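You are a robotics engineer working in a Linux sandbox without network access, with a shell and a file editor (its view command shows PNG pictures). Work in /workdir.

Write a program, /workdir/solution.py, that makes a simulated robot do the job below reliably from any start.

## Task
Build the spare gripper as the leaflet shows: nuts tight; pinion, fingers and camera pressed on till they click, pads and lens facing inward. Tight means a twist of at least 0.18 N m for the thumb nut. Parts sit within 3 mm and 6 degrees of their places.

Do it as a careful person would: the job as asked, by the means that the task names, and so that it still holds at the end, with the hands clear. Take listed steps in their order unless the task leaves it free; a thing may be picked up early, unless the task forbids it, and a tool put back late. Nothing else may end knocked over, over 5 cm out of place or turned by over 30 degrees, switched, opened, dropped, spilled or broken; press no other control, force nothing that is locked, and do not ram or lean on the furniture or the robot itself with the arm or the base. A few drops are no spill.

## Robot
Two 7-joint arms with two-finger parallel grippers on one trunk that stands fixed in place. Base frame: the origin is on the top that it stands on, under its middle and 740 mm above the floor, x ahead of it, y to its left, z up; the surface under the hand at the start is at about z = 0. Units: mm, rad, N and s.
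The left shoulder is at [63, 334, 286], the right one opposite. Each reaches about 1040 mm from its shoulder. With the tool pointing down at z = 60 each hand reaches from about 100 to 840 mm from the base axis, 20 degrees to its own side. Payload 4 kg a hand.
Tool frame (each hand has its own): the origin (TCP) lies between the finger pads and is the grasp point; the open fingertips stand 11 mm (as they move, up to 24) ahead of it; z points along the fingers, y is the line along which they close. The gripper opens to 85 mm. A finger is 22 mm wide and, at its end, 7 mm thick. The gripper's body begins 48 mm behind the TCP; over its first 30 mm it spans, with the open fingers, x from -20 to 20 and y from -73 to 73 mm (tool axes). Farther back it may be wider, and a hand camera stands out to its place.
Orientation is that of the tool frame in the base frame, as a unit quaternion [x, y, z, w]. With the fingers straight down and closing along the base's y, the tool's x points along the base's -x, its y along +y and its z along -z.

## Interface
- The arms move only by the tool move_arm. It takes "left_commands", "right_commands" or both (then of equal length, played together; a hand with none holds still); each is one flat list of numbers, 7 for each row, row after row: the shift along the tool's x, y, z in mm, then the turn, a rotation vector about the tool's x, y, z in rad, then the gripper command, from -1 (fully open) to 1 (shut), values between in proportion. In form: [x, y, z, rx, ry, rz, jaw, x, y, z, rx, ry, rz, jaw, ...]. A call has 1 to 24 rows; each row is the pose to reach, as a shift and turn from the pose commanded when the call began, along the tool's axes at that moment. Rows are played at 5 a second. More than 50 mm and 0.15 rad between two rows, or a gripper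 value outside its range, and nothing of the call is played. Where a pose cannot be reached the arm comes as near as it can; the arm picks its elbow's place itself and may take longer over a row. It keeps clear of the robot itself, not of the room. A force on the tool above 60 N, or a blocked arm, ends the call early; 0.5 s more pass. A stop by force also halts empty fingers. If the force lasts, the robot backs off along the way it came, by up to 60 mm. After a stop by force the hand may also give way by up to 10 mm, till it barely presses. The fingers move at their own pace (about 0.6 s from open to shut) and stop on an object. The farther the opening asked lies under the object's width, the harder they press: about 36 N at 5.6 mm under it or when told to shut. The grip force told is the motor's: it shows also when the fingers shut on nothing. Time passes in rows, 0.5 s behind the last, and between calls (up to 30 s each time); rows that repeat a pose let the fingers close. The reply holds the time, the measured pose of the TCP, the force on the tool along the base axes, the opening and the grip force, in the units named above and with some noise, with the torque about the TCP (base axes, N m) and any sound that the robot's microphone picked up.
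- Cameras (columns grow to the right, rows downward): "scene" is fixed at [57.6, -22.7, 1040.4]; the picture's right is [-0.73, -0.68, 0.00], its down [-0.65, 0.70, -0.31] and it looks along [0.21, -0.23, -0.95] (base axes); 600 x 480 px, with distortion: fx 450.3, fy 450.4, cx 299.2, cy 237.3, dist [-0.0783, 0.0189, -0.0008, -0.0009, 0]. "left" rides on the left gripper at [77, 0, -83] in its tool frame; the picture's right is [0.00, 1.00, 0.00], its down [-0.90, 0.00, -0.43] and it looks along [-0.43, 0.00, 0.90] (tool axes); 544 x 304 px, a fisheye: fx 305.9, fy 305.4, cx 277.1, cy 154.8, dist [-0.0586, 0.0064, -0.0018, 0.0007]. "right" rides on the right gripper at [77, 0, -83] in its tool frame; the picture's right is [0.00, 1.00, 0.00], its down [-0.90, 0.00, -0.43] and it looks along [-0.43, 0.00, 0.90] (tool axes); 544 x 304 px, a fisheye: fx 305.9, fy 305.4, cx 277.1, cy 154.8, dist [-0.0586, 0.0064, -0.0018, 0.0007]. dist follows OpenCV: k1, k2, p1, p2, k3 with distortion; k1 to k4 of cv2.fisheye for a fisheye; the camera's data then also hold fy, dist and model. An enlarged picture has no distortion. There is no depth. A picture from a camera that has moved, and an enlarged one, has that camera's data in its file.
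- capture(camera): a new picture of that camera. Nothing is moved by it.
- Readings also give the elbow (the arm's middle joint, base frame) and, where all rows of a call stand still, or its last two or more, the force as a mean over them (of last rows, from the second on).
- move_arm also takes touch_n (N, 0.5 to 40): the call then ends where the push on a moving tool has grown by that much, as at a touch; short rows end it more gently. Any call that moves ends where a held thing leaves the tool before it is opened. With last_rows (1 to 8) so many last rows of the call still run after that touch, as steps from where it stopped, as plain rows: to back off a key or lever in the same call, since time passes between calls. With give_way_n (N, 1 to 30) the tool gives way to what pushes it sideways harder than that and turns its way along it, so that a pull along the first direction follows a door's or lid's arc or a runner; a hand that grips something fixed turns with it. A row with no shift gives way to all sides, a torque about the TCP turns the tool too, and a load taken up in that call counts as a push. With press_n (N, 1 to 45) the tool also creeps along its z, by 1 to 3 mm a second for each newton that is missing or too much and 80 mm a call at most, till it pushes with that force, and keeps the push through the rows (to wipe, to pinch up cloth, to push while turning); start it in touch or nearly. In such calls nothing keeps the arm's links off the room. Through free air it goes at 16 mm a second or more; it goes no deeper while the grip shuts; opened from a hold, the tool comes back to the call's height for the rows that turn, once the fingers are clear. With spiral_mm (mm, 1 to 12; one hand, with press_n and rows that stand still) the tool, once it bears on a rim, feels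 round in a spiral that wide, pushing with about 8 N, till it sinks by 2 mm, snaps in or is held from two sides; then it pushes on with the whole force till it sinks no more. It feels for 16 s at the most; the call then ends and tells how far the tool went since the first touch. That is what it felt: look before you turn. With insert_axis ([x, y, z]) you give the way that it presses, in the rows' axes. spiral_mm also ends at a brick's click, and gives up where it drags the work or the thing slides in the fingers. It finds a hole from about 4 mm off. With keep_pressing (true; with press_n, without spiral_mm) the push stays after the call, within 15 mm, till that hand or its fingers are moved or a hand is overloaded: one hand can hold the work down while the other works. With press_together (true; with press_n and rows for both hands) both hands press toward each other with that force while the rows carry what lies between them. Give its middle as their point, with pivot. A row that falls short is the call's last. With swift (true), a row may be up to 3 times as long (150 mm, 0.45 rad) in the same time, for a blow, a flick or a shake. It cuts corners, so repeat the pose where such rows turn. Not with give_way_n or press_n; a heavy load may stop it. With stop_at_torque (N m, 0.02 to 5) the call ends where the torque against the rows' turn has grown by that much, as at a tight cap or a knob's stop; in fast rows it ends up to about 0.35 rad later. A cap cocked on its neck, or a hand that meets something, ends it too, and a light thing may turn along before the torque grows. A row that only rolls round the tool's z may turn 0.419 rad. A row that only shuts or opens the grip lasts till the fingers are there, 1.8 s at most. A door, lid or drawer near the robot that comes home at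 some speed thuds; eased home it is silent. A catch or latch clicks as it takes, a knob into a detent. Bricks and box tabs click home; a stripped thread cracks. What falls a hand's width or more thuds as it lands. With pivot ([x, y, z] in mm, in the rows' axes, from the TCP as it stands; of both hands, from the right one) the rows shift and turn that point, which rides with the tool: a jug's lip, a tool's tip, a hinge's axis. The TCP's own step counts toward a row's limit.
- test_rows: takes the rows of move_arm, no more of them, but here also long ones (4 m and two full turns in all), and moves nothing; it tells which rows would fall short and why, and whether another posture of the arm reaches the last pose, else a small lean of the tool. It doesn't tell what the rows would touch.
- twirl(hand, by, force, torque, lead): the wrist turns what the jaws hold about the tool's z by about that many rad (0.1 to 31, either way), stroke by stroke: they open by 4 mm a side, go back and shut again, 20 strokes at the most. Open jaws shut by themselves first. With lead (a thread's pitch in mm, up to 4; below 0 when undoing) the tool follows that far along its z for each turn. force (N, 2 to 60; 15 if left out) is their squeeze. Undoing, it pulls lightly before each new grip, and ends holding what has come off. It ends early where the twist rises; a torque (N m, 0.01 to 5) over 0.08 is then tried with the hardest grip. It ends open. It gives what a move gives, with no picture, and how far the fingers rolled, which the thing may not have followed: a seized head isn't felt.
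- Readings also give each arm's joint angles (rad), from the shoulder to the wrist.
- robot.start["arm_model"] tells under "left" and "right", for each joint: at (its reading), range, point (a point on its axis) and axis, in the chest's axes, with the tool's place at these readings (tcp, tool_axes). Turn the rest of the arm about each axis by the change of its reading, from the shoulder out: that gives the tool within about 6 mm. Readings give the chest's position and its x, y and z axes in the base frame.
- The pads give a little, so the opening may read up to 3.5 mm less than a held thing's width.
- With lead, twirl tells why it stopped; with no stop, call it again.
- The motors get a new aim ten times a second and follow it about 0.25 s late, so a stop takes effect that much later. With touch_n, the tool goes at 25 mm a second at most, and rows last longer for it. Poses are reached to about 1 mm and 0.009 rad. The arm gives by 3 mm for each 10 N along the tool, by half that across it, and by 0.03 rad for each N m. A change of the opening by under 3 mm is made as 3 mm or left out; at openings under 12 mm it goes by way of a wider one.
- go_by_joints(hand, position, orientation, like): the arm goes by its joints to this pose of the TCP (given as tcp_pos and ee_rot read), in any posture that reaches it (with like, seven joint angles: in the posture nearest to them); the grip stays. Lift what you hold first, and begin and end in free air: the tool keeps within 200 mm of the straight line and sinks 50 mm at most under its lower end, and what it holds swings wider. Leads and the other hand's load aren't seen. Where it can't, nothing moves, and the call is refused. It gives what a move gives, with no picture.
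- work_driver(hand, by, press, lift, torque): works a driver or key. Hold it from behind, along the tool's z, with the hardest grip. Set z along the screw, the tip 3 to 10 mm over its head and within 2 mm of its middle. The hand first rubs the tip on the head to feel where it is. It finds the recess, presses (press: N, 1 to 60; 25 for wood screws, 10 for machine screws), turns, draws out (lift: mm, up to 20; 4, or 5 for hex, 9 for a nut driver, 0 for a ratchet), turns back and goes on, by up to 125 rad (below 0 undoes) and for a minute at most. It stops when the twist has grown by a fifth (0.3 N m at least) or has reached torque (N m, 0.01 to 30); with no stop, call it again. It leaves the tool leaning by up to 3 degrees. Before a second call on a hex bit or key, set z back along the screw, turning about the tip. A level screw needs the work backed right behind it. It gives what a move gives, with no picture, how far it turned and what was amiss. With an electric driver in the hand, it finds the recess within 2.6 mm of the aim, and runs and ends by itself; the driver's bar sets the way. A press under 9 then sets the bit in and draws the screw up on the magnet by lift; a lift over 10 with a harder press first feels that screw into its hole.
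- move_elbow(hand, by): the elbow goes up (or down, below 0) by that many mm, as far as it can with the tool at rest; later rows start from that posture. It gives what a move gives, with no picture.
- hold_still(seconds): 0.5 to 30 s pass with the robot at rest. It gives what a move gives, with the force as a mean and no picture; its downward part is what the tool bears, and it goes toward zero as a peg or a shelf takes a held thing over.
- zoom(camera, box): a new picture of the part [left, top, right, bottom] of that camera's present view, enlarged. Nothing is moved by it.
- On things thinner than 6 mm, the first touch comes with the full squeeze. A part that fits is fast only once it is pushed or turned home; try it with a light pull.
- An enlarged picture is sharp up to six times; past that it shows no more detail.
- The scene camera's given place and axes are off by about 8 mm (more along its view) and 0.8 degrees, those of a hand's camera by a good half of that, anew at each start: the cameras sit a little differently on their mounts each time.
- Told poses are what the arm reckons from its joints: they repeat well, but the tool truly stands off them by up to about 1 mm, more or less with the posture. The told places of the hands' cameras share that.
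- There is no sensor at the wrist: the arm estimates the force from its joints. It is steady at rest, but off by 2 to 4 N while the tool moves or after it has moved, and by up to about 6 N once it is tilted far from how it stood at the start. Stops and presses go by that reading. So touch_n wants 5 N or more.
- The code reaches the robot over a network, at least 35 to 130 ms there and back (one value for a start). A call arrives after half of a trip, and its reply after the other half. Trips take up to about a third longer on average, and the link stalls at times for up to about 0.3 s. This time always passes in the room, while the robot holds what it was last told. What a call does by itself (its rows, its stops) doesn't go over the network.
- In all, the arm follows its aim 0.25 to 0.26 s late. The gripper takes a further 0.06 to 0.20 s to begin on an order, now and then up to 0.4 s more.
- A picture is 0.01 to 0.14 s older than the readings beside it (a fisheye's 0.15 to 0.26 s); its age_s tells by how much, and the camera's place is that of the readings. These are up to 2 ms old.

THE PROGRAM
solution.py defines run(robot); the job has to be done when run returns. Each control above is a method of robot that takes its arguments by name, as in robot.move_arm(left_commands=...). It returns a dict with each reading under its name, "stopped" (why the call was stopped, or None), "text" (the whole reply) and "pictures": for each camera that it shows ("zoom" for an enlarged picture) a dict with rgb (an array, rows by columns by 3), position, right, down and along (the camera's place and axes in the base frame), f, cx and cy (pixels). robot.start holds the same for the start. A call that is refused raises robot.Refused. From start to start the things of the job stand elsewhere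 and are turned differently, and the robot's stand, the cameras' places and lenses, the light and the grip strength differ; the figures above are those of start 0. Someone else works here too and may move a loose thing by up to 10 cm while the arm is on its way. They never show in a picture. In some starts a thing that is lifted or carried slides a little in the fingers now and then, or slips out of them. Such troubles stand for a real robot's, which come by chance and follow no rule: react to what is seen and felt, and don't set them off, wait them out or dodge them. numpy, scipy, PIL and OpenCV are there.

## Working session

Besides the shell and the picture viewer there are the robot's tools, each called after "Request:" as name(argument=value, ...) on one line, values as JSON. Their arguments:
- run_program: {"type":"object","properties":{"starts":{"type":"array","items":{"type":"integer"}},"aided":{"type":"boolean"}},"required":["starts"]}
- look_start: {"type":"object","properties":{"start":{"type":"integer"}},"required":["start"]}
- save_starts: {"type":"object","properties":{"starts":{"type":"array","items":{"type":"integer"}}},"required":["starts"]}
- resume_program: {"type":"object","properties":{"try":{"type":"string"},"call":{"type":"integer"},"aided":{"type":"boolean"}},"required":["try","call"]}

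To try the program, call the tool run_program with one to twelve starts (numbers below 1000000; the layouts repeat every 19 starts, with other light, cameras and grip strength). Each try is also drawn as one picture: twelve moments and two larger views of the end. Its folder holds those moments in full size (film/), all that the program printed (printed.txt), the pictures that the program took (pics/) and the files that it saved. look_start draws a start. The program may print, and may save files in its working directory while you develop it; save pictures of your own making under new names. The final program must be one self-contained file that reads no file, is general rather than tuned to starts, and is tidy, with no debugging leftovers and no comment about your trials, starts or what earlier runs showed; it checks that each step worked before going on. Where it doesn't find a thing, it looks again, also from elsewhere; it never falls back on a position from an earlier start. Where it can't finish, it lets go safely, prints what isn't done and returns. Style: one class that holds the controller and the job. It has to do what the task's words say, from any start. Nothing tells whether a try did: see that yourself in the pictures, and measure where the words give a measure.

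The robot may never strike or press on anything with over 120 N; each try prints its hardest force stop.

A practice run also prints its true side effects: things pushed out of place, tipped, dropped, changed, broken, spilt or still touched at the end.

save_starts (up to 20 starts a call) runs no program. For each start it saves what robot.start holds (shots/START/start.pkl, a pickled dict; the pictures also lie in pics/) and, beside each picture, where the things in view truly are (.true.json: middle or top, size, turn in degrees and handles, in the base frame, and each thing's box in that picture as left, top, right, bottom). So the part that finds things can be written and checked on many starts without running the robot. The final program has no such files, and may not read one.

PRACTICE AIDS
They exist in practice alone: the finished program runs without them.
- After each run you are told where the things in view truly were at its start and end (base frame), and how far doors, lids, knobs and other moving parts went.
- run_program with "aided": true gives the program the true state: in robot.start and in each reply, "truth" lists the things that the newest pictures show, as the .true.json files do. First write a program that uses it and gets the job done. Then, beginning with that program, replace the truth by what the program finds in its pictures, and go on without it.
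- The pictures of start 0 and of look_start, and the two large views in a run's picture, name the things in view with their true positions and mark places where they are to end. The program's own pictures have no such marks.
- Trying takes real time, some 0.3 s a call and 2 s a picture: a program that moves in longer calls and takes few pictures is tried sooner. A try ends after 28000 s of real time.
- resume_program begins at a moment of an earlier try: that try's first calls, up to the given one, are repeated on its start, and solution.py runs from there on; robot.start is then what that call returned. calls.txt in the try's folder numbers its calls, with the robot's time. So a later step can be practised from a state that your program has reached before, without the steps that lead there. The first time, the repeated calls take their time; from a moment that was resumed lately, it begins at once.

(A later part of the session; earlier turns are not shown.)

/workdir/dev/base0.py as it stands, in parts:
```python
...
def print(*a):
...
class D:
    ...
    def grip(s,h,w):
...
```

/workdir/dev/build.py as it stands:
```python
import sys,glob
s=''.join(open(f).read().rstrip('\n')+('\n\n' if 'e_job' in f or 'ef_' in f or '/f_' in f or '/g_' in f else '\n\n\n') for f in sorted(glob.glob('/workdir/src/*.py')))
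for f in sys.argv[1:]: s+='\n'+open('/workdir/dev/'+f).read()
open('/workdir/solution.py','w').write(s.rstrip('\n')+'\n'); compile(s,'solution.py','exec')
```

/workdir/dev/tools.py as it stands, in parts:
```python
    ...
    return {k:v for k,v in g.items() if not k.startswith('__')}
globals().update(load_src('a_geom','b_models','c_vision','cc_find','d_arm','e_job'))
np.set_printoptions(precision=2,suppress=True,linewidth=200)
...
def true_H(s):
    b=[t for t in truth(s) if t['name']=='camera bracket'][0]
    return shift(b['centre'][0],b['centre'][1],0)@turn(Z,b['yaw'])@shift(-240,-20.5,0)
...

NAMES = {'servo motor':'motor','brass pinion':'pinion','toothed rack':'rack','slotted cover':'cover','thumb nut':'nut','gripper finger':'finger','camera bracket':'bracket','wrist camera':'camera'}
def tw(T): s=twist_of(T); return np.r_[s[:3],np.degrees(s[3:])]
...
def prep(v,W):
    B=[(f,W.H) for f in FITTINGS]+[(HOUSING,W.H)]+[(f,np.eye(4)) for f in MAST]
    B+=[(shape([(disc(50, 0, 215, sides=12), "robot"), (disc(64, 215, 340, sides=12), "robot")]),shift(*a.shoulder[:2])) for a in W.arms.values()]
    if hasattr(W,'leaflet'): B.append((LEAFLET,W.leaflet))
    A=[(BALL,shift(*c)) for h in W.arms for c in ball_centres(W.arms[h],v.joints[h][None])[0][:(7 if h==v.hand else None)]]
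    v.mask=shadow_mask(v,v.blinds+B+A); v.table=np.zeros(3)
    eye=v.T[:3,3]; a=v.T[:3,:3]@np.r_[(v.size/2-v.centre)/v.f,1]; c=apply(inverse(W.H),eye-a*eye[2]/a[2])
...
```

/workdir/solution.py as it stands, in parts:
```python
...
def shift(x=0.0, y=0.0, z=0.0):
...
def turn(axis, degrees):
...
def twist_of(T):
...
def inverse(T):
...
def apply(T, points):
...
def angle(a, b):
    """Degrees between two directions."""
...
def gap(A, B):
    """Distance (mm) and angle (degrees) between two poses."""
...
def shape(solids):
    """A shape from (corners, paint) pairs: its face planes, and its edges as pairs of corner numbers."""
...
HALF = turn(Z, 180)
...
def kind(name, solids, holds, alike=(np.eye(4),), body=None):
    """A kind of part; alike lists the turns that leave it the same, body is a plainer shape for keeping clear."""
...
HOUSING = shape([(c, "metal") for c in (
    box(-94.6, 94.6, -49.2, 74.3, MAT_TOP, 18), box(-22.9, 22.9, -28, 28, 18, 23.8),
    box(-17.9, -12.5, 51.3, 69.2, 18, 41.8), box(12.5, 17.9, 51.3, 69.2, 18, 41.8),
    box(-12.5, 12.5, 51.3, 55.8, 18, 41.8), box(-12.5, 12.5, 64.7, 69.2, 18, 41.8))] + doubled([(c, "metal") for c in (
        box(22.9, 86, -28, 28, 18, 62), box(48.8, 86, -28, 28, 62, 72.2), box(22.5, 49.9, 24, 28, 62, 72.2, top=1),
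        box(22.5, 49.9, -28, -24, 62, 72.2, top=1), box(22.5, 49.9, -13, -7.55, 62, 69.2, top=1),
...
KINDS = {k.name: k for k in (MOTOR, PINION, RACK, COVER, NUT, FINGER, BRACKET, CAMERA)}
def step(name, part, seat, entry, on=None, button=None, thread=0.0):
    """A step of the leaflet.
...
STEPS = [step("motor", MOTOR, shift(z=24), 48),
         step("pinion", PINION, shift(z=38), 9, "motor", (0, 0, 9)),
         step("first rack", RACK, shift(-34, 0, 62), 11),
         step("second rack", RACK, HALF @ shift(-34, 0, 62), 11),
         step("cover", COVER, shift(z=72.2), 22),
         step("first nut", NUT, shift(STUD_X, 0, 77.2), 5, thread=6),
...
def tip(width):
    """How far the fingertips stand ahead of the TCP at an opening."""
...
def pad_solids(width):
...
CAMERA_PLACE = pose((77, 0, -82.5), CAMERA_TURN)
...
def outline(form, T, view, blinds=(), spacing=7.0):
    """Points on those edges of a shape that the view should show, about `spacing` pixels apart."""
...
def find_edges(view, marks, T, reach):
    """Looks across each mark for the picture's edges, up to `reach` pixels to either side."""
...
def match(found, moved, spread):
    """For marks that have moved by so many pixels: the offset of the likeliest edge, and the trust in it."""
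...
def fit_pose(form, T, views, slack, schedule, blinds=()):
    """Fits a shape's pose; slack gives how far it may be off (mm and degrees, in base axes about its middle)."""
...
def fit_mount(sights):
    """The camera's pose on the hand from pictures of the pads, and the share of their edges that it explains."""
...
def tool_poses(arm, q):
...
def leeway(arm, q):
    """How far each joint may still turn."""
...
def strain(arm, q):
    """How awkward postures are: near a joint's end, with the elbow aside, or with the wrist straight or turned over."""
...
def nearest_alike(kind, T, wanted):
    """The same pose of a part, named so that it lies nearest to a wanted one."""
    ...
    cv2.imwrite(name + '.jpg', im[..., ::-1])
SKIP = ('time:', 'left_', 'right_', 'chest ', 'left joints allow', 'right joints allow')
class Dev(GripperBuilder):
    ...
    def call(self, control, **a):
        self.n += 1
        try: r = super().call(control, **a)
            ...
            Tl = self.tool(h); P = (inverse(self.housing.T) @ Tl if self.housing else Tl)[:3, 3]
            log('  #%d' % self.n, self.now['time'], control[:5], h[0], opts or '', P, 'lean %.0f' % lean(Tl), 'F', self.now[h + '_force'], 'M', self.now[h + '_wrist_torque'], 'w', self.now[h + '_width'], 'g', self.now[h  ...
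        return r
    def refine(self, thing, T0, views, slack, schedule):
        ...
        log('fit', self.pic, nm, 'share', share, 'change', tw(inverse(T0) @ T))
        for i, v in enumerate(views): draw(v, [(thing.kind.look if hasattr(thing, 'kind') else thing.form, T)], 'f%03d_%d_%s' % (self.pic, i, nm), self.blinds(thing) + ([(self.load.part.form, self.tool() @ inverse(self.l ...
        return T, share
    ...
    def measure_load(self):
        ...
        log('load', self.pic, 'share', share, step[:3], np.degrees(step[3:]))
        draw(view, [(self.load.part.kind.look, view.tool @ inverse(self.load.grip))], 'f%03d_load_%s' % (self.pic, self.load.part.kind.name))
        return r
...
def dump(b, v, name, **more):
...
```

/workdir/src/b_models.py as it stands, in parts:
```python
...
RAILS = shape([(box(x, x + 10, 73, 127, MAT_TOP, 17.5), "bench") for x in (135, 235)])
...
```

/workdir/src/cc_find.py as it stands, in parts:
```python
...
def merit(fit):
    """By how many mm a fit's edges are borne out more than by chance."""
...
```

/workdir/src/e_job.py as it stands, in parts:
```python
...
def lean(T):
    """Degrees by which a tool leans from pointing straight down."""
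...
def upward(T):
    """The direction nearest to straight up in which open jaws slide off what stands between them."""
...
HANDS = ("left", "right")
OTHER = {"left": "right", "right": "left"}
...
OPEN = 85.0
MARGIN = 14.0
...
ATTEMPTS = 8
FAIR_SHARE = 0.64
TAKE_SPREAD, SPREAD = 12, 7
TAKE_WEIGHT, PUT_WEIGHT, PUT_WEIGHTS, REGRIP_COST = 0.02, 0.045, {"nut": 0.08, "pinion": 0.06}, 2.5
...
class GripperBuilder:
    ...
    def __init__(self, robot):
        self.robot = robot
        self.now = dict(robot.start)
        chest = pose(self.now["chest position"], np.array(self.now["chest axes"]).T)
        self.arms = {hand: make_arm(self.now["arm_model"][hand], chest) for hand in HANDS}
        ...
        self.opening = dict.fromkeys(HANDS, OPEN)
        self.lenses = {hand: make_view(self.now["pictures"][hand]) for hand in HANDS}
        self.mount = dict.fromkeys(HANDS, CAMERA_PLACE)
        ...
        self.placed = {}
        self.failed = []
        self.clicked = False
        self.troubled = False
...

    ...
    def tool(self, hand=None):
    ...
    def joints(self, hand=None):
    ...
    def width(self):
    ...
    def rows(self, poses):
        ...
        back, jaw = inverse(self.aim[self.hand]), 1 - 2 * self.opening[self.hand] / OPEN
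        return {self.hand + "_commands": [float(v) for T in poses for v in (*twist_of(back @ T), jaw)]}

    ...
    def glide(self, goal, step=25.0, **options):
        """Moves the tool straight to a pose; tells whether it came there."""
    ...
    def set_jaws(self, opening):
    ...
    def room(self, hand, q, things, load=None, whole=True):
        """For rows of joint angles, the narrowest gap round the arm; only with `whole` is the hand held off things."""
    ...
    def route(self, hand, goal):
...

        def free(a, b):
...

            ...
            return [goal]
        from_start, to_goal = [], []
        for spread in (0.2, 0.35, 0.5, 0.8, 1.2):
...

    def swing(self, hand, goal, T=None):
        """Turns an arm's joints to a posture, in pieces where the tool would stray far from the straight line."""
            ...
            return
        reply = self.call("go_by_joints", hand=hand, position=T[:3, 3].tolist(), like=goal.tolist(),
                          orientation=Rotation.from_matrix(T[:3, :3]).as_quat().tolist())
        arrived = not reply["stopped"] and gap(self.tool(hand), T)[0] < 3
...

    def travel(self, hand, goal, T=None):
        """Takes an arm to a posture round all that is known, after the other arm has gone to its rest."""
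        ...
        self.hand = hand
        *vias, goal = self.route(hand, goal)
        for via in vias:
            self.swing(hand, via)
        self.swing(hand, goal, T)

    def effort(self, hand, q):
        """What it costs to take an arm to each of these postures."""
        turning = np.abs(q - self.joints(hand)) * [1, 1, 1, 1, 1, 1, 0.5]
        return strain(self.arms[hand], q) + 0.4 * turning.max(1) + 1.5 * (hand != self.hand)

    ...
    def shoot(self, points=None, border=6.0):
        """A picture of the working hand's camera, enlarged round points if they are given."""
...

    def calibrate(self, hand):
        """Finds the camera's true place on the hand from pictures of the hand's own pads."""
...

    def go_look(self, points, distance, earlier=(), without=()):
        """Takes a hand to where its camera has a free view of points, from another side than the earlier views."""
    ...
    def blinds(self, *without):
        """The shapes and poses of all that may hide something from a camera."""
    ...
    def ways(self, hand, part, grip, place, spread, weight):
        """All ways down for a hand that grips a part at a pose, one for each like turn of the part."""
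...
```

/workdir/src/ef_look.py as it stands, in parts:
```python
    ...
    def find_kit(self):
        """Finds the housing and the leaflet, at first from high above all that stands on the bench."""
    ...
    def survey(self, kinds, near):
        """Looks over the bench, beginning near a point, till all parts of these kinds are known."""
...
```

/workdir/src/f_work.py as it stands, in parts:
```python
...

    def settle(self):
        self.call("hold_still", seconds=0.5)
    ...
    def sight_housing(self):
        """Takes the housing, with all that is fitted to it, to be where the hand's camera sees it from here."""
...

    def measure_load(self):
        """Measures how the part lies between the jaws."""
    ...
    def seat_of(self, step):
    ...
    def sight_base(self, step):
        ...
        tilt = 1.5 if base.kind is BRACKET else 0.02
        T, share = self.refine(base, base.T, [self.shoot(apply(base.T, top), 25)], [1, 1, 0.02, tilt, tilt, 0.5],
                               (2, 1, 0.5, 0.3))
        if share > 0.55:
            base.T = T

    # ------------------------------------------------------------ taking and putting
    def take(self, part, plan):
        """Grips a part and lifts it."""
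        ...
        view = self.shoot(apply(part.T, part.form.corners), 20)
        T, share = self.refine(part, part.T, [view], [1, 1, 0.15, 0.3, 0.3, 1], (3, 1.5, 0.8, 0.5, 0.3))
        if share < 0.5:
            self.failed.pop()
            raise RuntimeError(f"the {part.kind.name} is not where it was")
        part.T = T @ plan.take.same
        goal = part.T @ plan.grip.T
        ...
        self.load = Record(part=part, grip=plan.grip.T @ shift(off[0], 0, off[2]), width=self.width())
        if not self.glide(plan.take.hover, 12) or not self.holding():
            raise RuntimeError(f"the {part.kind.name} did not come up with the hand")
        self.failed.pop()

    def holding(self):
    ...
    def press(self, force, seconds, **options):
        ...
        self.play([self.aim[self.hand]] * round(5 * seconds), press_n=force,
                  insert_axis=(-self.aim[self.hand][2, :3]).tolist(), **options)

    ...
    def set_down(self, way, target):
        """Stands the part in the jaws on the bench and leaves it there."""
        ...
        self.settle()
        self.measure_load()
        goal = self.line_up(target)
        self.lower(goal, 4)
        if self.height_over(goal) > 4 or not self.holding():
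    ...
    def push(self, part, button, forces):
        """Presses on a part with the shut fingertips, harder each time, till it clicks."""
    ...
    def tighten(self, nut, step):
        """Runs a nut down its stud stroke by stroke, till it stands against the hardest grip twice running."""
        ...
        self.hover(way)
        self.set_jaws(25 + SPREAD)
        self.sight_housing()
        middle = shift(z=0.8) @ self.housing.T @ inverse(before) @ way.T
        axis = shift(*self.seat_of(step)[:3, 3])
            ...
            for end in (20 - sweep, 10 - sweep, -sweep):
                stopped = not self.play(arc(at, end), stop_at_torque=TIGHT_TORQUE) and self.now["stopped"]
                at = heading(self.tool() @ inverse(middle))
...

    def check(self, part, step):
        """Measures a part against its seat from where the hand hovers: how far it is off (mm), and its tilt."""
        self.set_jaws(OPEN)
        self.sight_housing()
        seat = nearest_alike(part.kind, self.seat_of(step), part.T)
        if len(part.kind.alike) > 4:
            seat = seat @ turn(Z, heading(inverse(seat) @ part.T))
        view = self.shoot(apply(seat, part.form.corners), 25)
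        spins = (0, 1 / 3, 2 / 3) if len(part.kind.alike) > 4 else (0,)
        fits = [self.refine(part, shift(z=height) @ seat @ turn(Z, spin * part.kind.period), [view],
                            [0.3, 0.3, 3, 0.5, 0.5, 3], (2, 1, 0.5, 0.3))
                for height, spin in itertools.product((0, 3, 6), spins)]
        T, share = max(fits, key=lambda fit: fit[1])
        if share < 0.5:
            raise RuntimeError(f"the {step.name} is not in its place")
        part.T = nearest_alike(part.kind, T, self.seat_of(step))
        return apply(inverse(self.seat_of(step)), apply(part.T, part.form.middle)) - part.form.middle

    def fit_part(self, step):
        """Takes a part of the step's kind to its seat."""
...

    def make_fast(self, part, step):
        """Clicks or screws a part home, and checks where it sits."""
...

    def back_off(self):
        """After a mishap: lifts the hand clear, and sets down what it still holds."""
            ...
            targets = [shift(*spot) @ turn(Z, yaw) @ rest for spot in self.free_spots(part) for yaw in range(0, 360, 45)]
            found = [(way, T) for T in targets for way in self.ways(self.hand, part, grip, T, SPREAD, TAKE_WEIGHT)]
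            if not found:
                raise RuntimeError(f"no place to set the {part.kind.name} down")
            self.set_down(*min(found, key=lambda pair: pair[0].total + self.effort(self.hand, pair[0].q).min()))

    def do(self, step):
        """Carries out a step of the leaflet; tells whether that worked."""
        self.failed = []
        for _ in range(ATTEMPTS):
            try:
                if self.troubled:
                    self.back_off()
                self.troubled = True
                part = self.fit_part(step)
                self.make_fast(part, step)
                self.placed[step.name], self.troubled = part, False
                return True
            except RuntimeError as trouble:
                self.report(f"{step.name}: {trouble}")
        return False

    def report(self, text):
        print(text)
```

```bash
cd /workdir && python - <<'E'
def sub(p, a, b, n=1):
    s=open(p).read(); assert a in s, (p, a); open(p,'w').write(s.replace(a,b,n))
def cut(p, a, b, new):
    s=open(p).read(); i=s.index(a); j=s.index(b,i) if b else len(s); open(p,'w').write(s[:i]+new+s[j:])
p='src/f_work.py'
cut(p,'    def settle(self)','    def measure_load','''    def sight_housing(self, views):
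        """Takes the housing, with all that is fitted to it, to be where these pictures show it."""
        fit = self.refine(self.housing, self.site, views, [1, 1, 0.7, 0.1, 0.1, 0.3], (3, 2, 1, 0.7, 0.5))
        change = (fit.T if fit.share > 0.5 and gap(fit.T, self.site)[0] < 4 else self.site) @ inverse(self.housing.T)
        for thing in [self.housing, *self.placed.values()]:
            thing.T = change @ thing.T

''')
sub(p,'''        T, share = self.refine(base, base.T, [self.shoot(apply(base.T, top), 25)], [1, 1, 0.02, tilt, tilt, 0.5],
                               (2, 1, 0.5, 0.3))
        if share > 0.55:
            base.T = T
''','''        fit = self.refine(base, base.T, [self.shoot(apply(base.T, top), 25)], [1, 1, 0.02, tilt, tilt, 0.5], (2, 1, 0.5, 0.3))
        if fit.share > 0.55:
            base.T = fit.T
''')
sub(p,'''        T, share = self.refine(part, part.T, [view], [1, 1, 0.15, 0.3, 0.3, 1], (3, 1.5, 0.8, 0.5, 0.3))
        if share < 0.5:''','''        fit = self.refine(part, part.T, [view], [1, 1, 0.15, 0.3, 0.3, 1], (3, 1.5, 0.8, 0.5, 0.3))
        if fit.share < 0.5:''')
sub(p,'part.T = T @ plan.take.same','part.T = fit.T @ plan.take.same')
sub(p,'''        if not self.glide(plan.take.hover, 12) or not self.holding():
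            raise RuntimeError(f"the {part.kind.name} did not come up with the hand")
''','''        if not (self.glide(shift(*12 * upward(goal)) @ goal, 5, touch_n=18) and self.glide(plan.take.hover, 12)
                and self.holding()):
            raise RuntimeError(f"the {part.kind.name} did not come up with the hand")
        self.measure_load()
''')
sub(p,'''            self.measure_load()
            self.sight_housing()
''','''            self.measure_load()
            self.sight_housing([self.shoot()])
''')
sub(p,'''        self.set_jaws(25 + SPREAD)
        self.sight_housing()
''','''        self.set_jaws(25 + SPREAD)
        self.sight_housing([self.shoot()])
''')
cut(p,'    def check(self, part, step)','    def fit_part','''    def check(self, part, step):
        """Measures a part against its seat from two sides: how far its middle is off, or None if it isn't there."""
        self.set_jaws(OPEN)
        views, points = [], apply(self.seat_of(step), part.form.corners[part.form.corners[:, 2] > part.form.high[2] - 20])
        for _ in range(2):
            self.go_look(points, 250, views, (part,))
            self.settle()
            views.append(self.shoot(np.r_[points, apply(self.housing.T, HOUSING.corners)]))
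        self.sight_housing(views)
        seat = nearest_alike(part.kind, self.seat_of(step), part.T)
        spins = (0, 1 / 3, 2 / 3) if len(part.kind.alike) > 4 else (0,)
        fit = max((self.refine(part, shift(z=height) @ seat @ turn(Z, spin * part.kind.period), views, [2, 2, 3, 2, 2, 4],
                               (2, 1, 0.7, 0.5)) for height, spin in itertools.product((0, 3, 6), spins)), key=merit)
        if fit.share < 0.5:
            return None
        part.T = nearest_alike(part.kind, fit.T, self.seat_of(step))
        return apply(inverse(self.seat_of(step)) @ part.T, part.form.middle) - part.form.middle

''')
cut(p,'    def make_fast','    def back_off','''    def do(self, step):
        """Carries out a step of the leaflet, or goes on with it if its part already stands over its seat."""
        off = self.check(self.begun, step) if self.begun else None
        if off is None or np.linalg.norm(off[:2]) > 2.5:
            self.begun = None
            self.begun, off = self.fit_part(step), np.zeros(3)
        part = self.begun
        if step.thread:
            self.tighten(part, step)
        elif step.button and not self.clicked or off[2] > LOOSE:
            self.push(part, step.button or part.kind.top, (22, 32, 44) if step.button else (12,))
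        off = self.check(part, step)
        if off is None or np.linalg.norm(off[:2]) > 2.5 or abs(off[2]) > LOOSE:
            self.misfits += 1
            if self.misfits % 2 == 0 and not (self.clicked or step.thread):
                self.begun = None
            raise RuntimeError(f"the {step.name} does not sit in its place")
        self.placed[step.name], self.begun, self.misfits = part, None, 0

''')
sub(p,'''            found = [(way, T) for T in targets for way in self.ways(self.hand, part, grip, T, SPREAD, TAKE_WEIGHT)]
            if not found:
                raise RuntimeError(f"no place to set the {part.kind.name} down")
            self.set_down(*min(found, key=lambda pair: pair[0].total + self.effort(self.hand, pair[0].q).min()))
''','''            for drop in (0, 3, 7, 12):
                found = [(way, T) for T in shift(z=drop) @ np.reshape(targets, (-1, 4, 4))
                         for way in self.ways(self.hand, part, grip, T, SPREAD, TAKE_WEIGHT)]
                if found:
                    return self.set_down(*min(found, key=lambda pair: pair[0].total + self.effort(self.hand, pair[0].q).min()))
            raise RuntimeError(f"no place to set the {part.kind.name} down")
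''')
s=open(p).read(); i=s.rindex('    def do(self, step)'); s=s[:i]+'''    def get_ready(self):
        """Measures both cameras, and finds the kit and its parts."""
        if not self.rest:
            for hand in HANDS:
                self.calibrate(hand)
        if not self.parts:
            self.find_kit()
        self.lost_at = self.site[:3, 3]
        self.survey(KINDS.values(), self.lost_at)

    def withdraw(self):
        for hand, q in self.rest.items():
            self.travel(hand, q)

    def attempt(self, name, action, *arguments):
        """Runs an action, anew after each mishap; tells whether it worked."""
        self.failed, self.shunned = [], []
        for _ in range(ATTEMPTS):
            try:
                if self.troubled:
                    self.back_off()
                self.troubled = True
                action(*arguments)
                self.troubled = False
                return True
            except RuntimeError as trouble:
                self.report(f"{name}: {trouble}")
        return False

    def build(self):
        """Does the whole job, and takes the hands clear."""
        if self.attempt("getting ready", self.get_ready):
            all(self.attempt(step.name, self.do, step) for step in STEPS)
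        self.attempt("clearing the hands", self.withdraw)
        left = [step.name for step in STEPS if step.name not in self.placed]
        self.report("Not done: " + ", ".join(left) if left else "The gripper is built.")

    def report(self, text):
        print(text)
'''
open(p,'w').write(s)
p='src/e_job.py'
sub(p,'FAIR_SHARE = 0.64','FAIR_SHARE = 0.64\nLOOSE = 2.0')
sub(p,'        self.failed = []\n','        self.begun = None\n        self.misfits = 0\n        self.failed = []\n        self.shunned = []\n')
cut(p,'        from_start, to_goal = [], []','    def swing','''        trees = [[start]], [[goal]]
        for spread in (0.2, 0.35, 0.5, 0.8, 0.3, 1.2, 0.6, 0.9, 1.5):
            shares = np.clip(self.chance.uniform(-0.2, 1.2, (150, 1)), 0, 1)
            vias = start + (goal - start) * shares + spread * self.chance.normal(size=(150, 7))
            vias = vias[(leeway(arm, vias) > 0).all(1) & (vias[:, 3] > 0.4)]
            vias = vias[(self.room(hand, vias, things, load) > 2 * MARGIN) & (tool_poses(arm, vias)[:, 2, 2] < 0)]
            for via in sorted(vias, key=lambda v: np.linalg.norm(v - start) + np.linalg.norm(v - goal))[:25]:
                paths = [next((path for path in tree[:1] + sorted(tree[1:], key=lambda p: np.linalg.norm(p[-1] - via))[:2]
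                               if free(path[-1], via)), None) for tree in trees]
                if all(paths):
                    return paths[0][1:] + [via] + paths[1][::-1]
                for tree, path in zip(trees, paths):
                    tree += [path + [via]] if path else []
        raise RuntimeError(f"no free way for the {hand} arm")

''')
sub(p,'''        *vias, goal = self.route(hand, goal)
        for via in vias:
            self.swing(hand, via)
        self.swing(hand, goal, T)
''','''        self.shunned.append(goal)
        for via in self.route(hand, goal)[:-1]:
            self.swing(hand, via)
        self.swing(hand, goal, T)
        self.shunned.pop()
''')
sub(p,'''        return strain(self.arms[hand], q) + 0.4 * turning.max(1) + 1.5 * (hand != self.hand)''',
'''        shunned = sum(5 * (np.abs(q - other).max(1) < 0.7) for other in self.shunned)
        return strain(self.arms[hand], q) + 0.4 * turning.max(1) + 1.5 * (hand != self.hand) + shunned''')
cut(p,'    def calibrate','    def go_look','''    def sight_pads(self):
        """Pictures of the hand's own pads at several openings, each with the pad's pose in the tool's frame."""
        sights = []
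        for opening, groups in ((25, [(0, 1)]), (55, [(0, 1)]), (OPEN, [(0,), (1,)])):
            self.set_jaws(opening)
            self.settle()
            pad = shape(pad_solids(self.width()))
            for group in groups:
                sides = [(np.eye(4), HALF)[k] for k in group]
                tips = [apply(side, pad.corners[pad.corners[:, 2] > 0]) for side in sides]
                view = self.shoot(apply(self.tool(), np.concatenate(tips)), 40)
                sights += [Record(**{**vars(view), "blinds": [], "pad": side @ shift(y=view.width / 2, z=tip(view.width))})
                           for side in sides]
        return sights

    def calibrate(self, hand):
        """Finds the camera's true place on the hand; where that is in doubt, also against another background."""
        self.hand = hand
        mount, share = fit_mount(self.sight_pads())
        for _ in range(2):
            if share < FAIR_SHARE:
                self.glide(shift(z=25) @ self.aim[hand] @ turn(Z, -50 * np.sign(self.joints()[6])))
                mount, share = max((mount, share), fit_mount(self.sight_pads()), key=lambda fit: fit[1])
        self.mount[hand] = mount
        return share

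''')
E
cat > dev/devrun.py <<'E'

import time, pickle, os, traceback
np.set_printoptions(precision=2, suppress=True, linewidth=220)
_log = open('log.txt', 'w')
def log(*a):
    _log.write(' '.join(('%.2f' % x) if isinstance(x, float) else str(x) for x in a) + '\n'); _log.flush()
NAMES = {'servo motor':'motor','brass pinion':'pinion','toothed rack':'rack','slotted cover':'cover','thumb nut':'nut','gripper finger':'finger','camera bracket':'bracket','wrist camera':'camera'}
def tw(T): 
    s = twist_of(T); return np.r_[s[:3], np.degrees(s[3:])]
def slim(view): return {k: v for k, v in vars(view).items() if k not in ('image', 'blinds', 'mask')}
def draw(view, items, name, blinds=()):
    pickle.dump(dict(slim(view), fit=items[0][1] if items else None), open(name + '.v', 'wb'))
    im = (255 * (view.rgb / 255.) ** .7).astype('uint8')
    for form, T in items:
        m = outline(form, T, view, blinds, spacing=4)
        if not len(m.points): continue
        f = find_edges(view, m, T, 4); miss, tr = match(f, np.zeros(len(m.points)), 2.0)
        for p, t in zip(f.pixels, tr):
            q = np.round(p).astype(int); im[q[1], q[0]:q[0] + 2] = (0, 255, 0) if t > .35 else (255, 0, 0)
    cv2.imwrite(name + '.jpg', im[..., ::-1])
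SKIP = ('time:', 'left_', 'right_', 'chest ', 'left joints allow', 'right joints allow')
class Dev(GripperBuilder):
    n = 0; pic = 0; quiet = False; last = None
    def H(self, P): return apply(inverse(self.housing.T), P) if self.housing else P
    def vs_truth(self, kind, T):
        ts = [t for t in self.now.get('truth') or [] if NAMES.get(t['name']) == kind.name]; c = apply(T, kind.form.middle)
        if not ts: return ''
        t = min(ts, key=lambda t: np.linalg.norm(t['centre'] - c)); return 'TRUE %s tilt %s' % ((t['centre'] - c).round(1), t['tilt'])
    def call(self, control, **a):
        self.n += 1
        try: r = super().call(control, **a)
        except RuntimeError as e: log('  #%d' % self.n, e); raise
        h = a.get('hand', self.hand)
        extra = ' | '.join(l for l in r['text'].split('\n') if l.strip() and not l.startswith(SKIP))
        opts = {k: v for k, v in a.items() if not k.endswith('commands') and k not in ('hand', 'position', 'orientation', 'like', 'camera', 'box', 'insert_axis', 'pivot')}
        if control not in ('zoom', 'capture'):
            Tl = self.tool(h)
            log('  #%d' % self.n, self.now['time'], control[:5], h[0], opts or '', self.H(Tl[:3, 3]), 'lean %.0f' % lean(Tl), 'F', self.now[h + '_force'], 'M', self.now[h + '_wrist_torque'], 'w', self.now[h + '_width'], 'g', self.now[h + '_gripper_force'], np.round(self.joints(h), 2) if control in ('go_by_joints',) else '', extra.replace('the force on the tool changed by as much as was asked; the commanded pose now lies on the row\'s line, as far along as the tool got', 'TOUCH')[:400])
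        if r.get('stopped') and 'as much as was asked' not in r['stopped'] and 'stop_at_torque' not in a: log('STOPPED', self.n, control, r['stopped'][:150])
        return r
    def allblinds(self, thing): return self.blinds(thing) + ([(self.load.part.form, self.tool() @ inverse(self.load.grip))] if self.load else [])
    def refine(self, thing, T0, views, slack, schedule):
        fit = super().refine(thing, T0, views, slack, schedule)
        nm = thing.kind.name if hasattr(thing, 'kind') else 'housing'; self.last = views
        if not self.quiet or nm == 'housing':
            self.pic += 1; log('fit', self.pic, nm, 'share', fit.share, 'len %.0f' % fit.length, 'change', tw(inverse(T0) @ fit.T))
            for i, v in enumerate(views): draw(v, [(thing.kind.look if hasattr(thing, 'kind') else thing.form, fit.T)], 'f%03d_%d_%s' % (self.pic, i, nm), self.allblinds(thing))
        return fit
    def identify(self, kinds, views, near, spread, without=()):
        t = time.process_time(); F = super().identify(kinds, views, near, spread, without); self.pic += 1
        log('ident', self.pic, self.H(near).round(), [k.name for k in kinds], *['%s %.2f/%.0f' % (f.kind.name, f.share, merit(f)) for f in F[:3]], self.vs_truth(F[0].kind, F[0].T) if F else '', 'cpu', time.process_time() - t)
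        for i, v in enumerate(views): draw(v, [(f.kind.look, f.T) for f in F[:1]], 'f%03d_%d_ident' % (self.pic, i), self.blinds(*without))
        return F
    def spot_parts(self, view):
        self.pic += 1; n = self.pic; r = super().spot_parts(view); draw(view, [(p.kind.look, p.T) for p in self.parts], 'f%03d_wide' % n)
        log('survey', n, len(self.parts), 'parts'); return r
    def locate(self, step):
        p = super().locate(step); log('LOCATED', p.kind.name, self.H(apply(p.T, p.form.middle)), 'tilt %.0f' % angle(p.T[:3, 2], Z), self.vs_truth(p.kind, p.T)); return p
    def report(self, text):
        log('TROUBLE', text); print('#%d' % self.n, text)
        if ': ' in text: self.save('trouble%d' % self.n)
    def calibrate(self, hand):
        s = super().calibrate(hand); log('calib', s, tw(inverse(CAMERA_PLACE) @ self.mount[hand]))
    def route(self, hand, goal):
        self.goal_q = goal; t = time.process_time(); r = super().route(hand, goal)
        if time.process_time() - t > 3: log('route', len(r), 'cpu', time.process_time() - t)
        return r
    def swing(self, hand, goal, T=None):
        try: super().swing(hand, goal, T)
        except RuntimeError: log('SWING', hand, self.joints(hand).tolist(), goal.round(3).tolist(), self.joints(OTHER[hand]).tolist()); raise
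    def plan(self, part, target):
        t = time.process_time(); p = super().plan(part, target)
        log('plan', p.cost, p.take.hand, 'leans', lean(p.take.T), lean(p.put.T), 'w', p.grip.width, 'to', self.H(p.target[:3, 3]), 'cpu', time.process_time() - t); return p
    def plan_strokes(self, *a):
        t = time.process_time(); r = super().plan_strokes(*a); log('strokes', r[0].hand, lean(r[0].T), r[1], 'cpu', time.process_time() - t); return r
    def check(self, part, step):
        self.quiet = True
        try: off = super().check(part, step)
        finally: self.quiet = False
        self.pic += 1; V = self.last; log('CHECK', self.pic, step.name, off, 'tilt %.1f' % angle(part.T[:3, 2], Z), 'share', fit_pose(part.kind.look, part.T, V, [.1] * 6, (.5,), self.blinds(part)).share, 'clicked', self.clicked, self.vs_truth(part.kind, part.T))
        for i, v in enumerate(V): draw(v, [(part.kind.look, part.T)], 'f%03d_%d_check' % (self.pic, i), self.blinds(part))
        return off
    def lower(self, goal, entry):
        self.goal = goal; super().lower(goal, entry); self.left()
    def press(self, *a, **k): super().press(*a, **k); self.left()
    def left(b): log('left', b.H(b.tool()[:3, 3]) - b.H(b.goal[:3, 3]))
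    def measure_load(self):
        r = super().measure_load(); view, step, share = r; self.pic += 1
        log('load', self.pic, 'share', share, step[:3], np.degrees(step[3:]))
        draw(view, [(self.load.part.kind.look, view.tool @ inverse(self.load.grip))], 'f%03d_load_%s' % (self.pic, self.load.part.kind.name))
        return r
    def attempt(self, name, action, *a):
        log('=====', name, self.now['time']); ok = super().attempt(name, action, *a)
        if ok: self.save(name.replace(' ', '_'))
        return ok
    def save(self, name):
        d = {k: v for k, v in vars(self).items() if k not in ('robot', 'now', 'last')}
        d['now'] = {k: v for k, v in self.now.items() if k not in ('pictures', 'truth')}
        pickle.dump(d, open(name + '.pkl', 'wb')); log('SAVED', name, 'call', self.n)
def restore(robot, path):
    b = Dev.__new__(Dev); vars(b).update(pickle.load(open(path, 'rb'))); b.robot = robot
    for p in b.parts: p.kind = KINDS[p.kind.name]; p.form = p.kind.form
    for t in b.fixed:
        if np.array_equal(t.form.corners, RAILS.corners): t.form = RAILS
    return b

def run(robot):
    t0 = time.time()
    try: main(robot)
    except Exception: log(traceback.format_exc()); print(traceback.format_exc()[-600:])
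    log('real', time.time() - t0, time.process_time())
E
cat > dev/x1.py <<'E'
def main(robot): Dev(robot).build()
E
sed -i "s/'cc_find','d_arm','e_job'))/'cc_find','d_arm','e_job'))/" dev/tools.py; sed -i 's/B=\[(f,W.H) for f in FITTINGS\]/B=[(f,W.H) for f in FITTINGS]/' dev/tools.py
cat > dev/x3.py <<'E'
def main(robot):
    b = Dev(robot); b.attempt("getting ready", b.get_ready); log([p.kind.name for p in b.parts]); print(len(b.parts), b.now['time'])
E
python dev/build.py devrun.py x3.py; python -m pyflakes solution.py 2>&1 | head
```

```text
python3.13: No module named pyflakes
```

Request:
run_program(starts=[0,3,11,16], aided=true)

```text
start 0: the program ran to its end; ended at 219 s after 115 calls; force stops 0; side effects: none; picture: runs/019_start0/film.png
truly, at the start (base frame, mm): servo motor middle [138.0, -155.0, 26.0], turned -90.0 degrees; toothed rack middle [440.0, -404.0, 16.0], turned -98.0 degrees; toothed rack middle [387.0, -90.0, 20.0], turned 56.0 degrees; slotted cover middle [337.0, -360.0, 21.0], turned -90.0 degrees; camera bracket middle [257.0, -410.0, 47.0], turned -90.0 degrees; thumb nut middle [101.0, 81.0, 8.0], turned -44.0 degrees; gripper finger middle [191.0, -482.0, 13.0], turned -150.0 degrees; thumb nut middle [69.0, -137.0, 8.0], turned -160.0 degrees; gripper finger middle [265.0, -324.0, 16.0], turned 143.0 degrees; brass pinion middle [378.0, 61.0, 9.0], turned 134.0 degrees; wrist camera middle [424.0, -261.0, 15.0], turned -161.0 degrees; gripper leaflet middle [586.0, -92.0, 133.0], turned -97.0 degrees; small peg board middle [262.0, 191.0, 79.0], turned 180.0 degrees; gripper housing middle [249.0, -170.0, 47.0], turned -90.0 degrees
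truly, at the end (base frame, mm): servo motor middle [138.0, -155.0, 26.0], turned -90.0 degrees; toothed rack middle [440.0, -404.0, 16.0], turned -98.0 degrees; toothed rack middle [387.0, -90.0, 20.0], turned 56.0 degrees; slotted cover middle [337.0, -360.0, 21.0], turned -90.0 degrees; camera bracket middle [257.0, -410.0, 47.0], turned -90.0 degrees; thumb nut middle [101.0, 81.0, 8.0], turned -44.0 degrees; gripper finger middle [191.0, -482.0, 13.0], turned -150.0 degrees; thumb nut middle [69.0, -137.0, 8.0], turned -160.0 degrees; gripper finger middle [265.0, -324.0, 16.0], turned 143.0 degrees; brass pinion middle [378.0, 61.0, 9.0], turned 134.0 degrees; wrist camera middle [424.0, -261.0, 15.0], turned -161.0 degrees; gripper leaflet middle [586.0, -92.0, 133.0], turned -97.0 degrees; gripper housing middle [249.0, -170.0, 47.0], turned -90.0 degrees; stand foot middle [246.0, 450.0, 21.0], turned -90.0 degrees; small peg board middle [262.0, 191.0, 79.0], turned 180.0 degrees; hexagon plug middle [301.0, 298.0, 18.0], turned -90.0 degrees
13 219.1

start 3: the program ran to its end; ended at 96 s after 66 calls; force stops 0; side effects: none; picture: runs/019_start3/film.png
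truly, at the start (base frame, mm): servo motor middle [403.0, -278.0, 23.0], turned 96.0 degrees; toothed rack middle [-26.0, -158.0, 16.0], turned -25.0 degrees; toothed rack middle [360.0, -471.0, 19.0], turned -27.0 degrees; slotted cover middle [287.0, -610.0, 21.0], turned -90.0 degrees; camera bracket middle [207.0, -660.0, 47.0], turned -90.0 degrees; thumb nut middle [-29.0, -322.0, 8.0], turned -178.0 degrees; gripper finger middle [282.0, -732.0, 10.0], turned -133.0 degrees; thumb nut middle [262.0, -240.0, 14.0], turned 172.0 degrees; gripper finger middle [306.0, -342.0, 16.0], turned -121.0 degrees; brass pinion middle [332.0, -402.0, 8.0], turned 150.0 degrees; wrist camera middle [433.0, -608.0, 15.0], turned 49.0 degrees; small peg board middle [212.0, -59.0, 79.0], turned 180.0 degrees; stand leaflet middle [641.0, 200.0, 133.0], turned -90.0 degrees; hexagon plug middle [251.0, -12.0, 18.0], turned -90.0 degrees; hexagon plug middle [251.0, 48.0, 18.0], turned -90.0 degrees; gripper leaflet middle [564.0, -320.0, 133.0], turned -84.0 degrees
truly, at the end (base frame, mm): servo motor middle [403.0, -278.0, 23.0], turned 96.0 degrees; toothed rack middle [-26.0, -158.0, 16.0], turned -25.0 degrees; toothed rack middle [360.0, -471.0, 19.0], turned -27.0 degrees; slotted cover middle [287.0, -610.0, 21.0], turned -90.0 degrees; camera bracket middle [207.0, -660.0, 47.0], turned -90.0 degrees; thumb nut middle [-29.0, -322.0, 8.0], turned -178.0 degrees; gripper finger middle [282.0, -732.0, 10.0], turned -133.0 degrees; thumb nut middle [262.0, -240.0, 14.0], turned 172.0 degrees; gripper finger middle [306.0, -342.0, 16.0], turned -121.0 degrees; brass pinion middle [332.0, -402.0, 8.0], turned 150.0 degrees; wrist camera middle [433.0, -608.0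, 15.0], turned 49.0 degrees; gripper housing middle [199.0, -420.0, 47.0], turned -90.0 degrees; stand gusset middle [262.0, 465.0, 59.0], turned -90.0 degrees; stand upright middle [210.0, 354.0, 13.0], turned -90.0 degrees; stand upright middle [215.0, 413.0, 13.0], turned -90.0 degrees; gripper leaflet middle [564.0, -320.0, 133.0], turned -84.0 degrees
11 94.1

start 11: the program ran to its end; ended at 71 s after 54 calls; force stops 0; side effects: none; picture: runs/019_start11/film.png
truly, at the start (base frame, mm): servo motor middle [172.0, -207.0, 27.0], turned -147.0 degrees; toothed rack middle [10.0, -216.0, 16.0], turned 132.0 degrees; toothed rack middle [271.0, -222.0, 20.0], turned -173.0 degrees; slotted cover middle [287.0, -710.0, 21.0], turned -90.0 degrees; camera bracket middle [207.0, -760.0, 47.0], turned -90.0 degrees; thumb nut middle [43.0, -435.0, 8.0], turned 123.0 degrees; gripper finger middle [31.0, -557.0, 10.0], turned -90.0 degrees; thumb nut middle [-32.0, -459.0, 8.0], turned 100.0 degrees; gripper finger middle [321.0, -551.0, 15.0], turned 95.0 degrees; brass pinion middle [387.0, -425.0, 5.0], turned 113.0 degrees; wrist camera middle [334.0, -480.0, 19.0], turned 130.0 degrees; gripper housing middle [199.0, -520.0, 47.0], turned -90.0 degrees; stand leaflet middle [641.0, 100.0, 133.0], turned -90.0 degrees; small peg board middle [212.0, -159.0, 79.0], turned 180.0 degrees; hexagon plug middle [251.0, -52.0, 18.0], turned -90.0 degrees; hexagon plug middle [251.0, -112.0, 18.0], turned -90.0 degrees
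truly, at the end (base frame, mm): servo motor middle [172.0, -207.0, 27.0], turned -147.0 degrees; toothed rack middle [10.0, -216.0, 16.0], turned 132.0 degrees; toothed rack middle [271.0, -222.0, 20.0], turned -173.0 degrees; slotted cover middle [287.0, -710.0, 21.0], turned -90.0 degrees; camera bracket middle [207.0, -760.0, 47.0], turned -90.0 degrees; thumb nut middle [43.0, -435.0, 8.0], turned 123.0 degrees; gripper finger middle [31.0, -557.0, 10.0], turned -90.0 degrees; thumb nut middle [-32.0, -459.0, 8.0], turned 100.0 degrees; gripper finger middle [321.0, -551.0, 15.0], turned 95.0 degrees; brass pinion middle [387.0, -425.0, 5.0], turned 113.0 degrees; wrist camera middle [334.0, -480.0, 19.0], turned 130.0 degrees; small peg board middle [212.0, -159.0, 79.0], turned 180.0 degrees; hexagon plug middle [161.0, -112.0, 18.0], turned -90.0 degrees; hexagon plug middle [161.0, -52.0, 18.0], turned -90.0 degrees; hexagon plug middle [251.0, -112.0, 18.0], turned -90.0 degrees; hexagon plug middle [251.0, -52.0, 18.0], turned -90.0 degrees
11 67.3

start 16: the program ran to its end; ended at 96 s after 63 calls; force stops 0; side effects: none; picture: runs/019_start16/film.png
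truly, at the start (base frame, mm): servo motor middle [440.0, -65.0, 23.0], turned 64.0 degrees; toothed rack middle [254.0, 111.0, 22.0], turned 64.0 degrees; toothed rack middle [438.0, 151.0, 16.0], turned -132.0 degrees; slotted cover middle [337.0, -260.0, 21.0], turned -90.0 degrees; camera bracket middle [257.0, -310.0, 47.0], turned -90.0 degrees; thumb nut middle [122.0, 13.0, 8.0], turned -18.0 degrees; gripper finger middle [132.0, -129.0, 14.0], turned -63.0 degrees; thumb nut middle [408.0, 274.0, 8.0], turned -81.0 degrees; gripper finger middle [211.0, -257.0, 16.0], turned 70.0 degrees; brass pinion middle [472.0, 49.0, 5.0], turned -170.0 degrees; wrist camera middle [173.0, -434.0, 15.0], turned -165.0 degrees; gripper leaflet middle [625.0, -18.0, 133.0], turned -89.0 degrees; gripper housing middle [249.0, -70.0, 47.0], turned -90.0 degrees
truly, at the end (base frame, mm): servo motor middle [440.0, -65.0, 23.0], turned 64.0 degrees; toothed rack middle [254.0, 111.0, 22.0], turned 64.0 degrees; toothed rack middle [438.0, 151.0, 16.0], turned -132.0 degrees; slotted cover middle [337.0, -260.0, 21.0], turned -90.0 degrees; camera bracket middle [257.0, -310.0, 47.0], turned -90.0 degrees; thumb nut middle [122.0, 13.0, 8.0], turned -18.0 degrees; gripper finger middle [132.0, -129.0, 14.0], turned -63.0 degrees; thumb nut middle [408.0, 274.0, 8.0], turned -81.0 degrees; gripper finger middle [211.0, -257.0, 16.0], turned 70.0 degrees; brass pinion middle [472.0, 49.0, 5.0], turned -170.0 degrees; wrist camera middle [173.0, -434.0, 15.0], turned -165.0 degrees; small peg board middle [262.0, 291.0, 79.0], turned 180.0 degrees; stand foot middle [246.0, 550.0, 21.0], turned -90.0 degrees; hexagon plug middle [211.0, 398.0, 18.0], turned -90.0 degrees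; hexagon plug middle [301.0, 398.0, 18.0], turned -90.0 degrees; hexagon plug middle [211.0, 338.0, 18.0], turned -90.0 degrees
11 95.9
```

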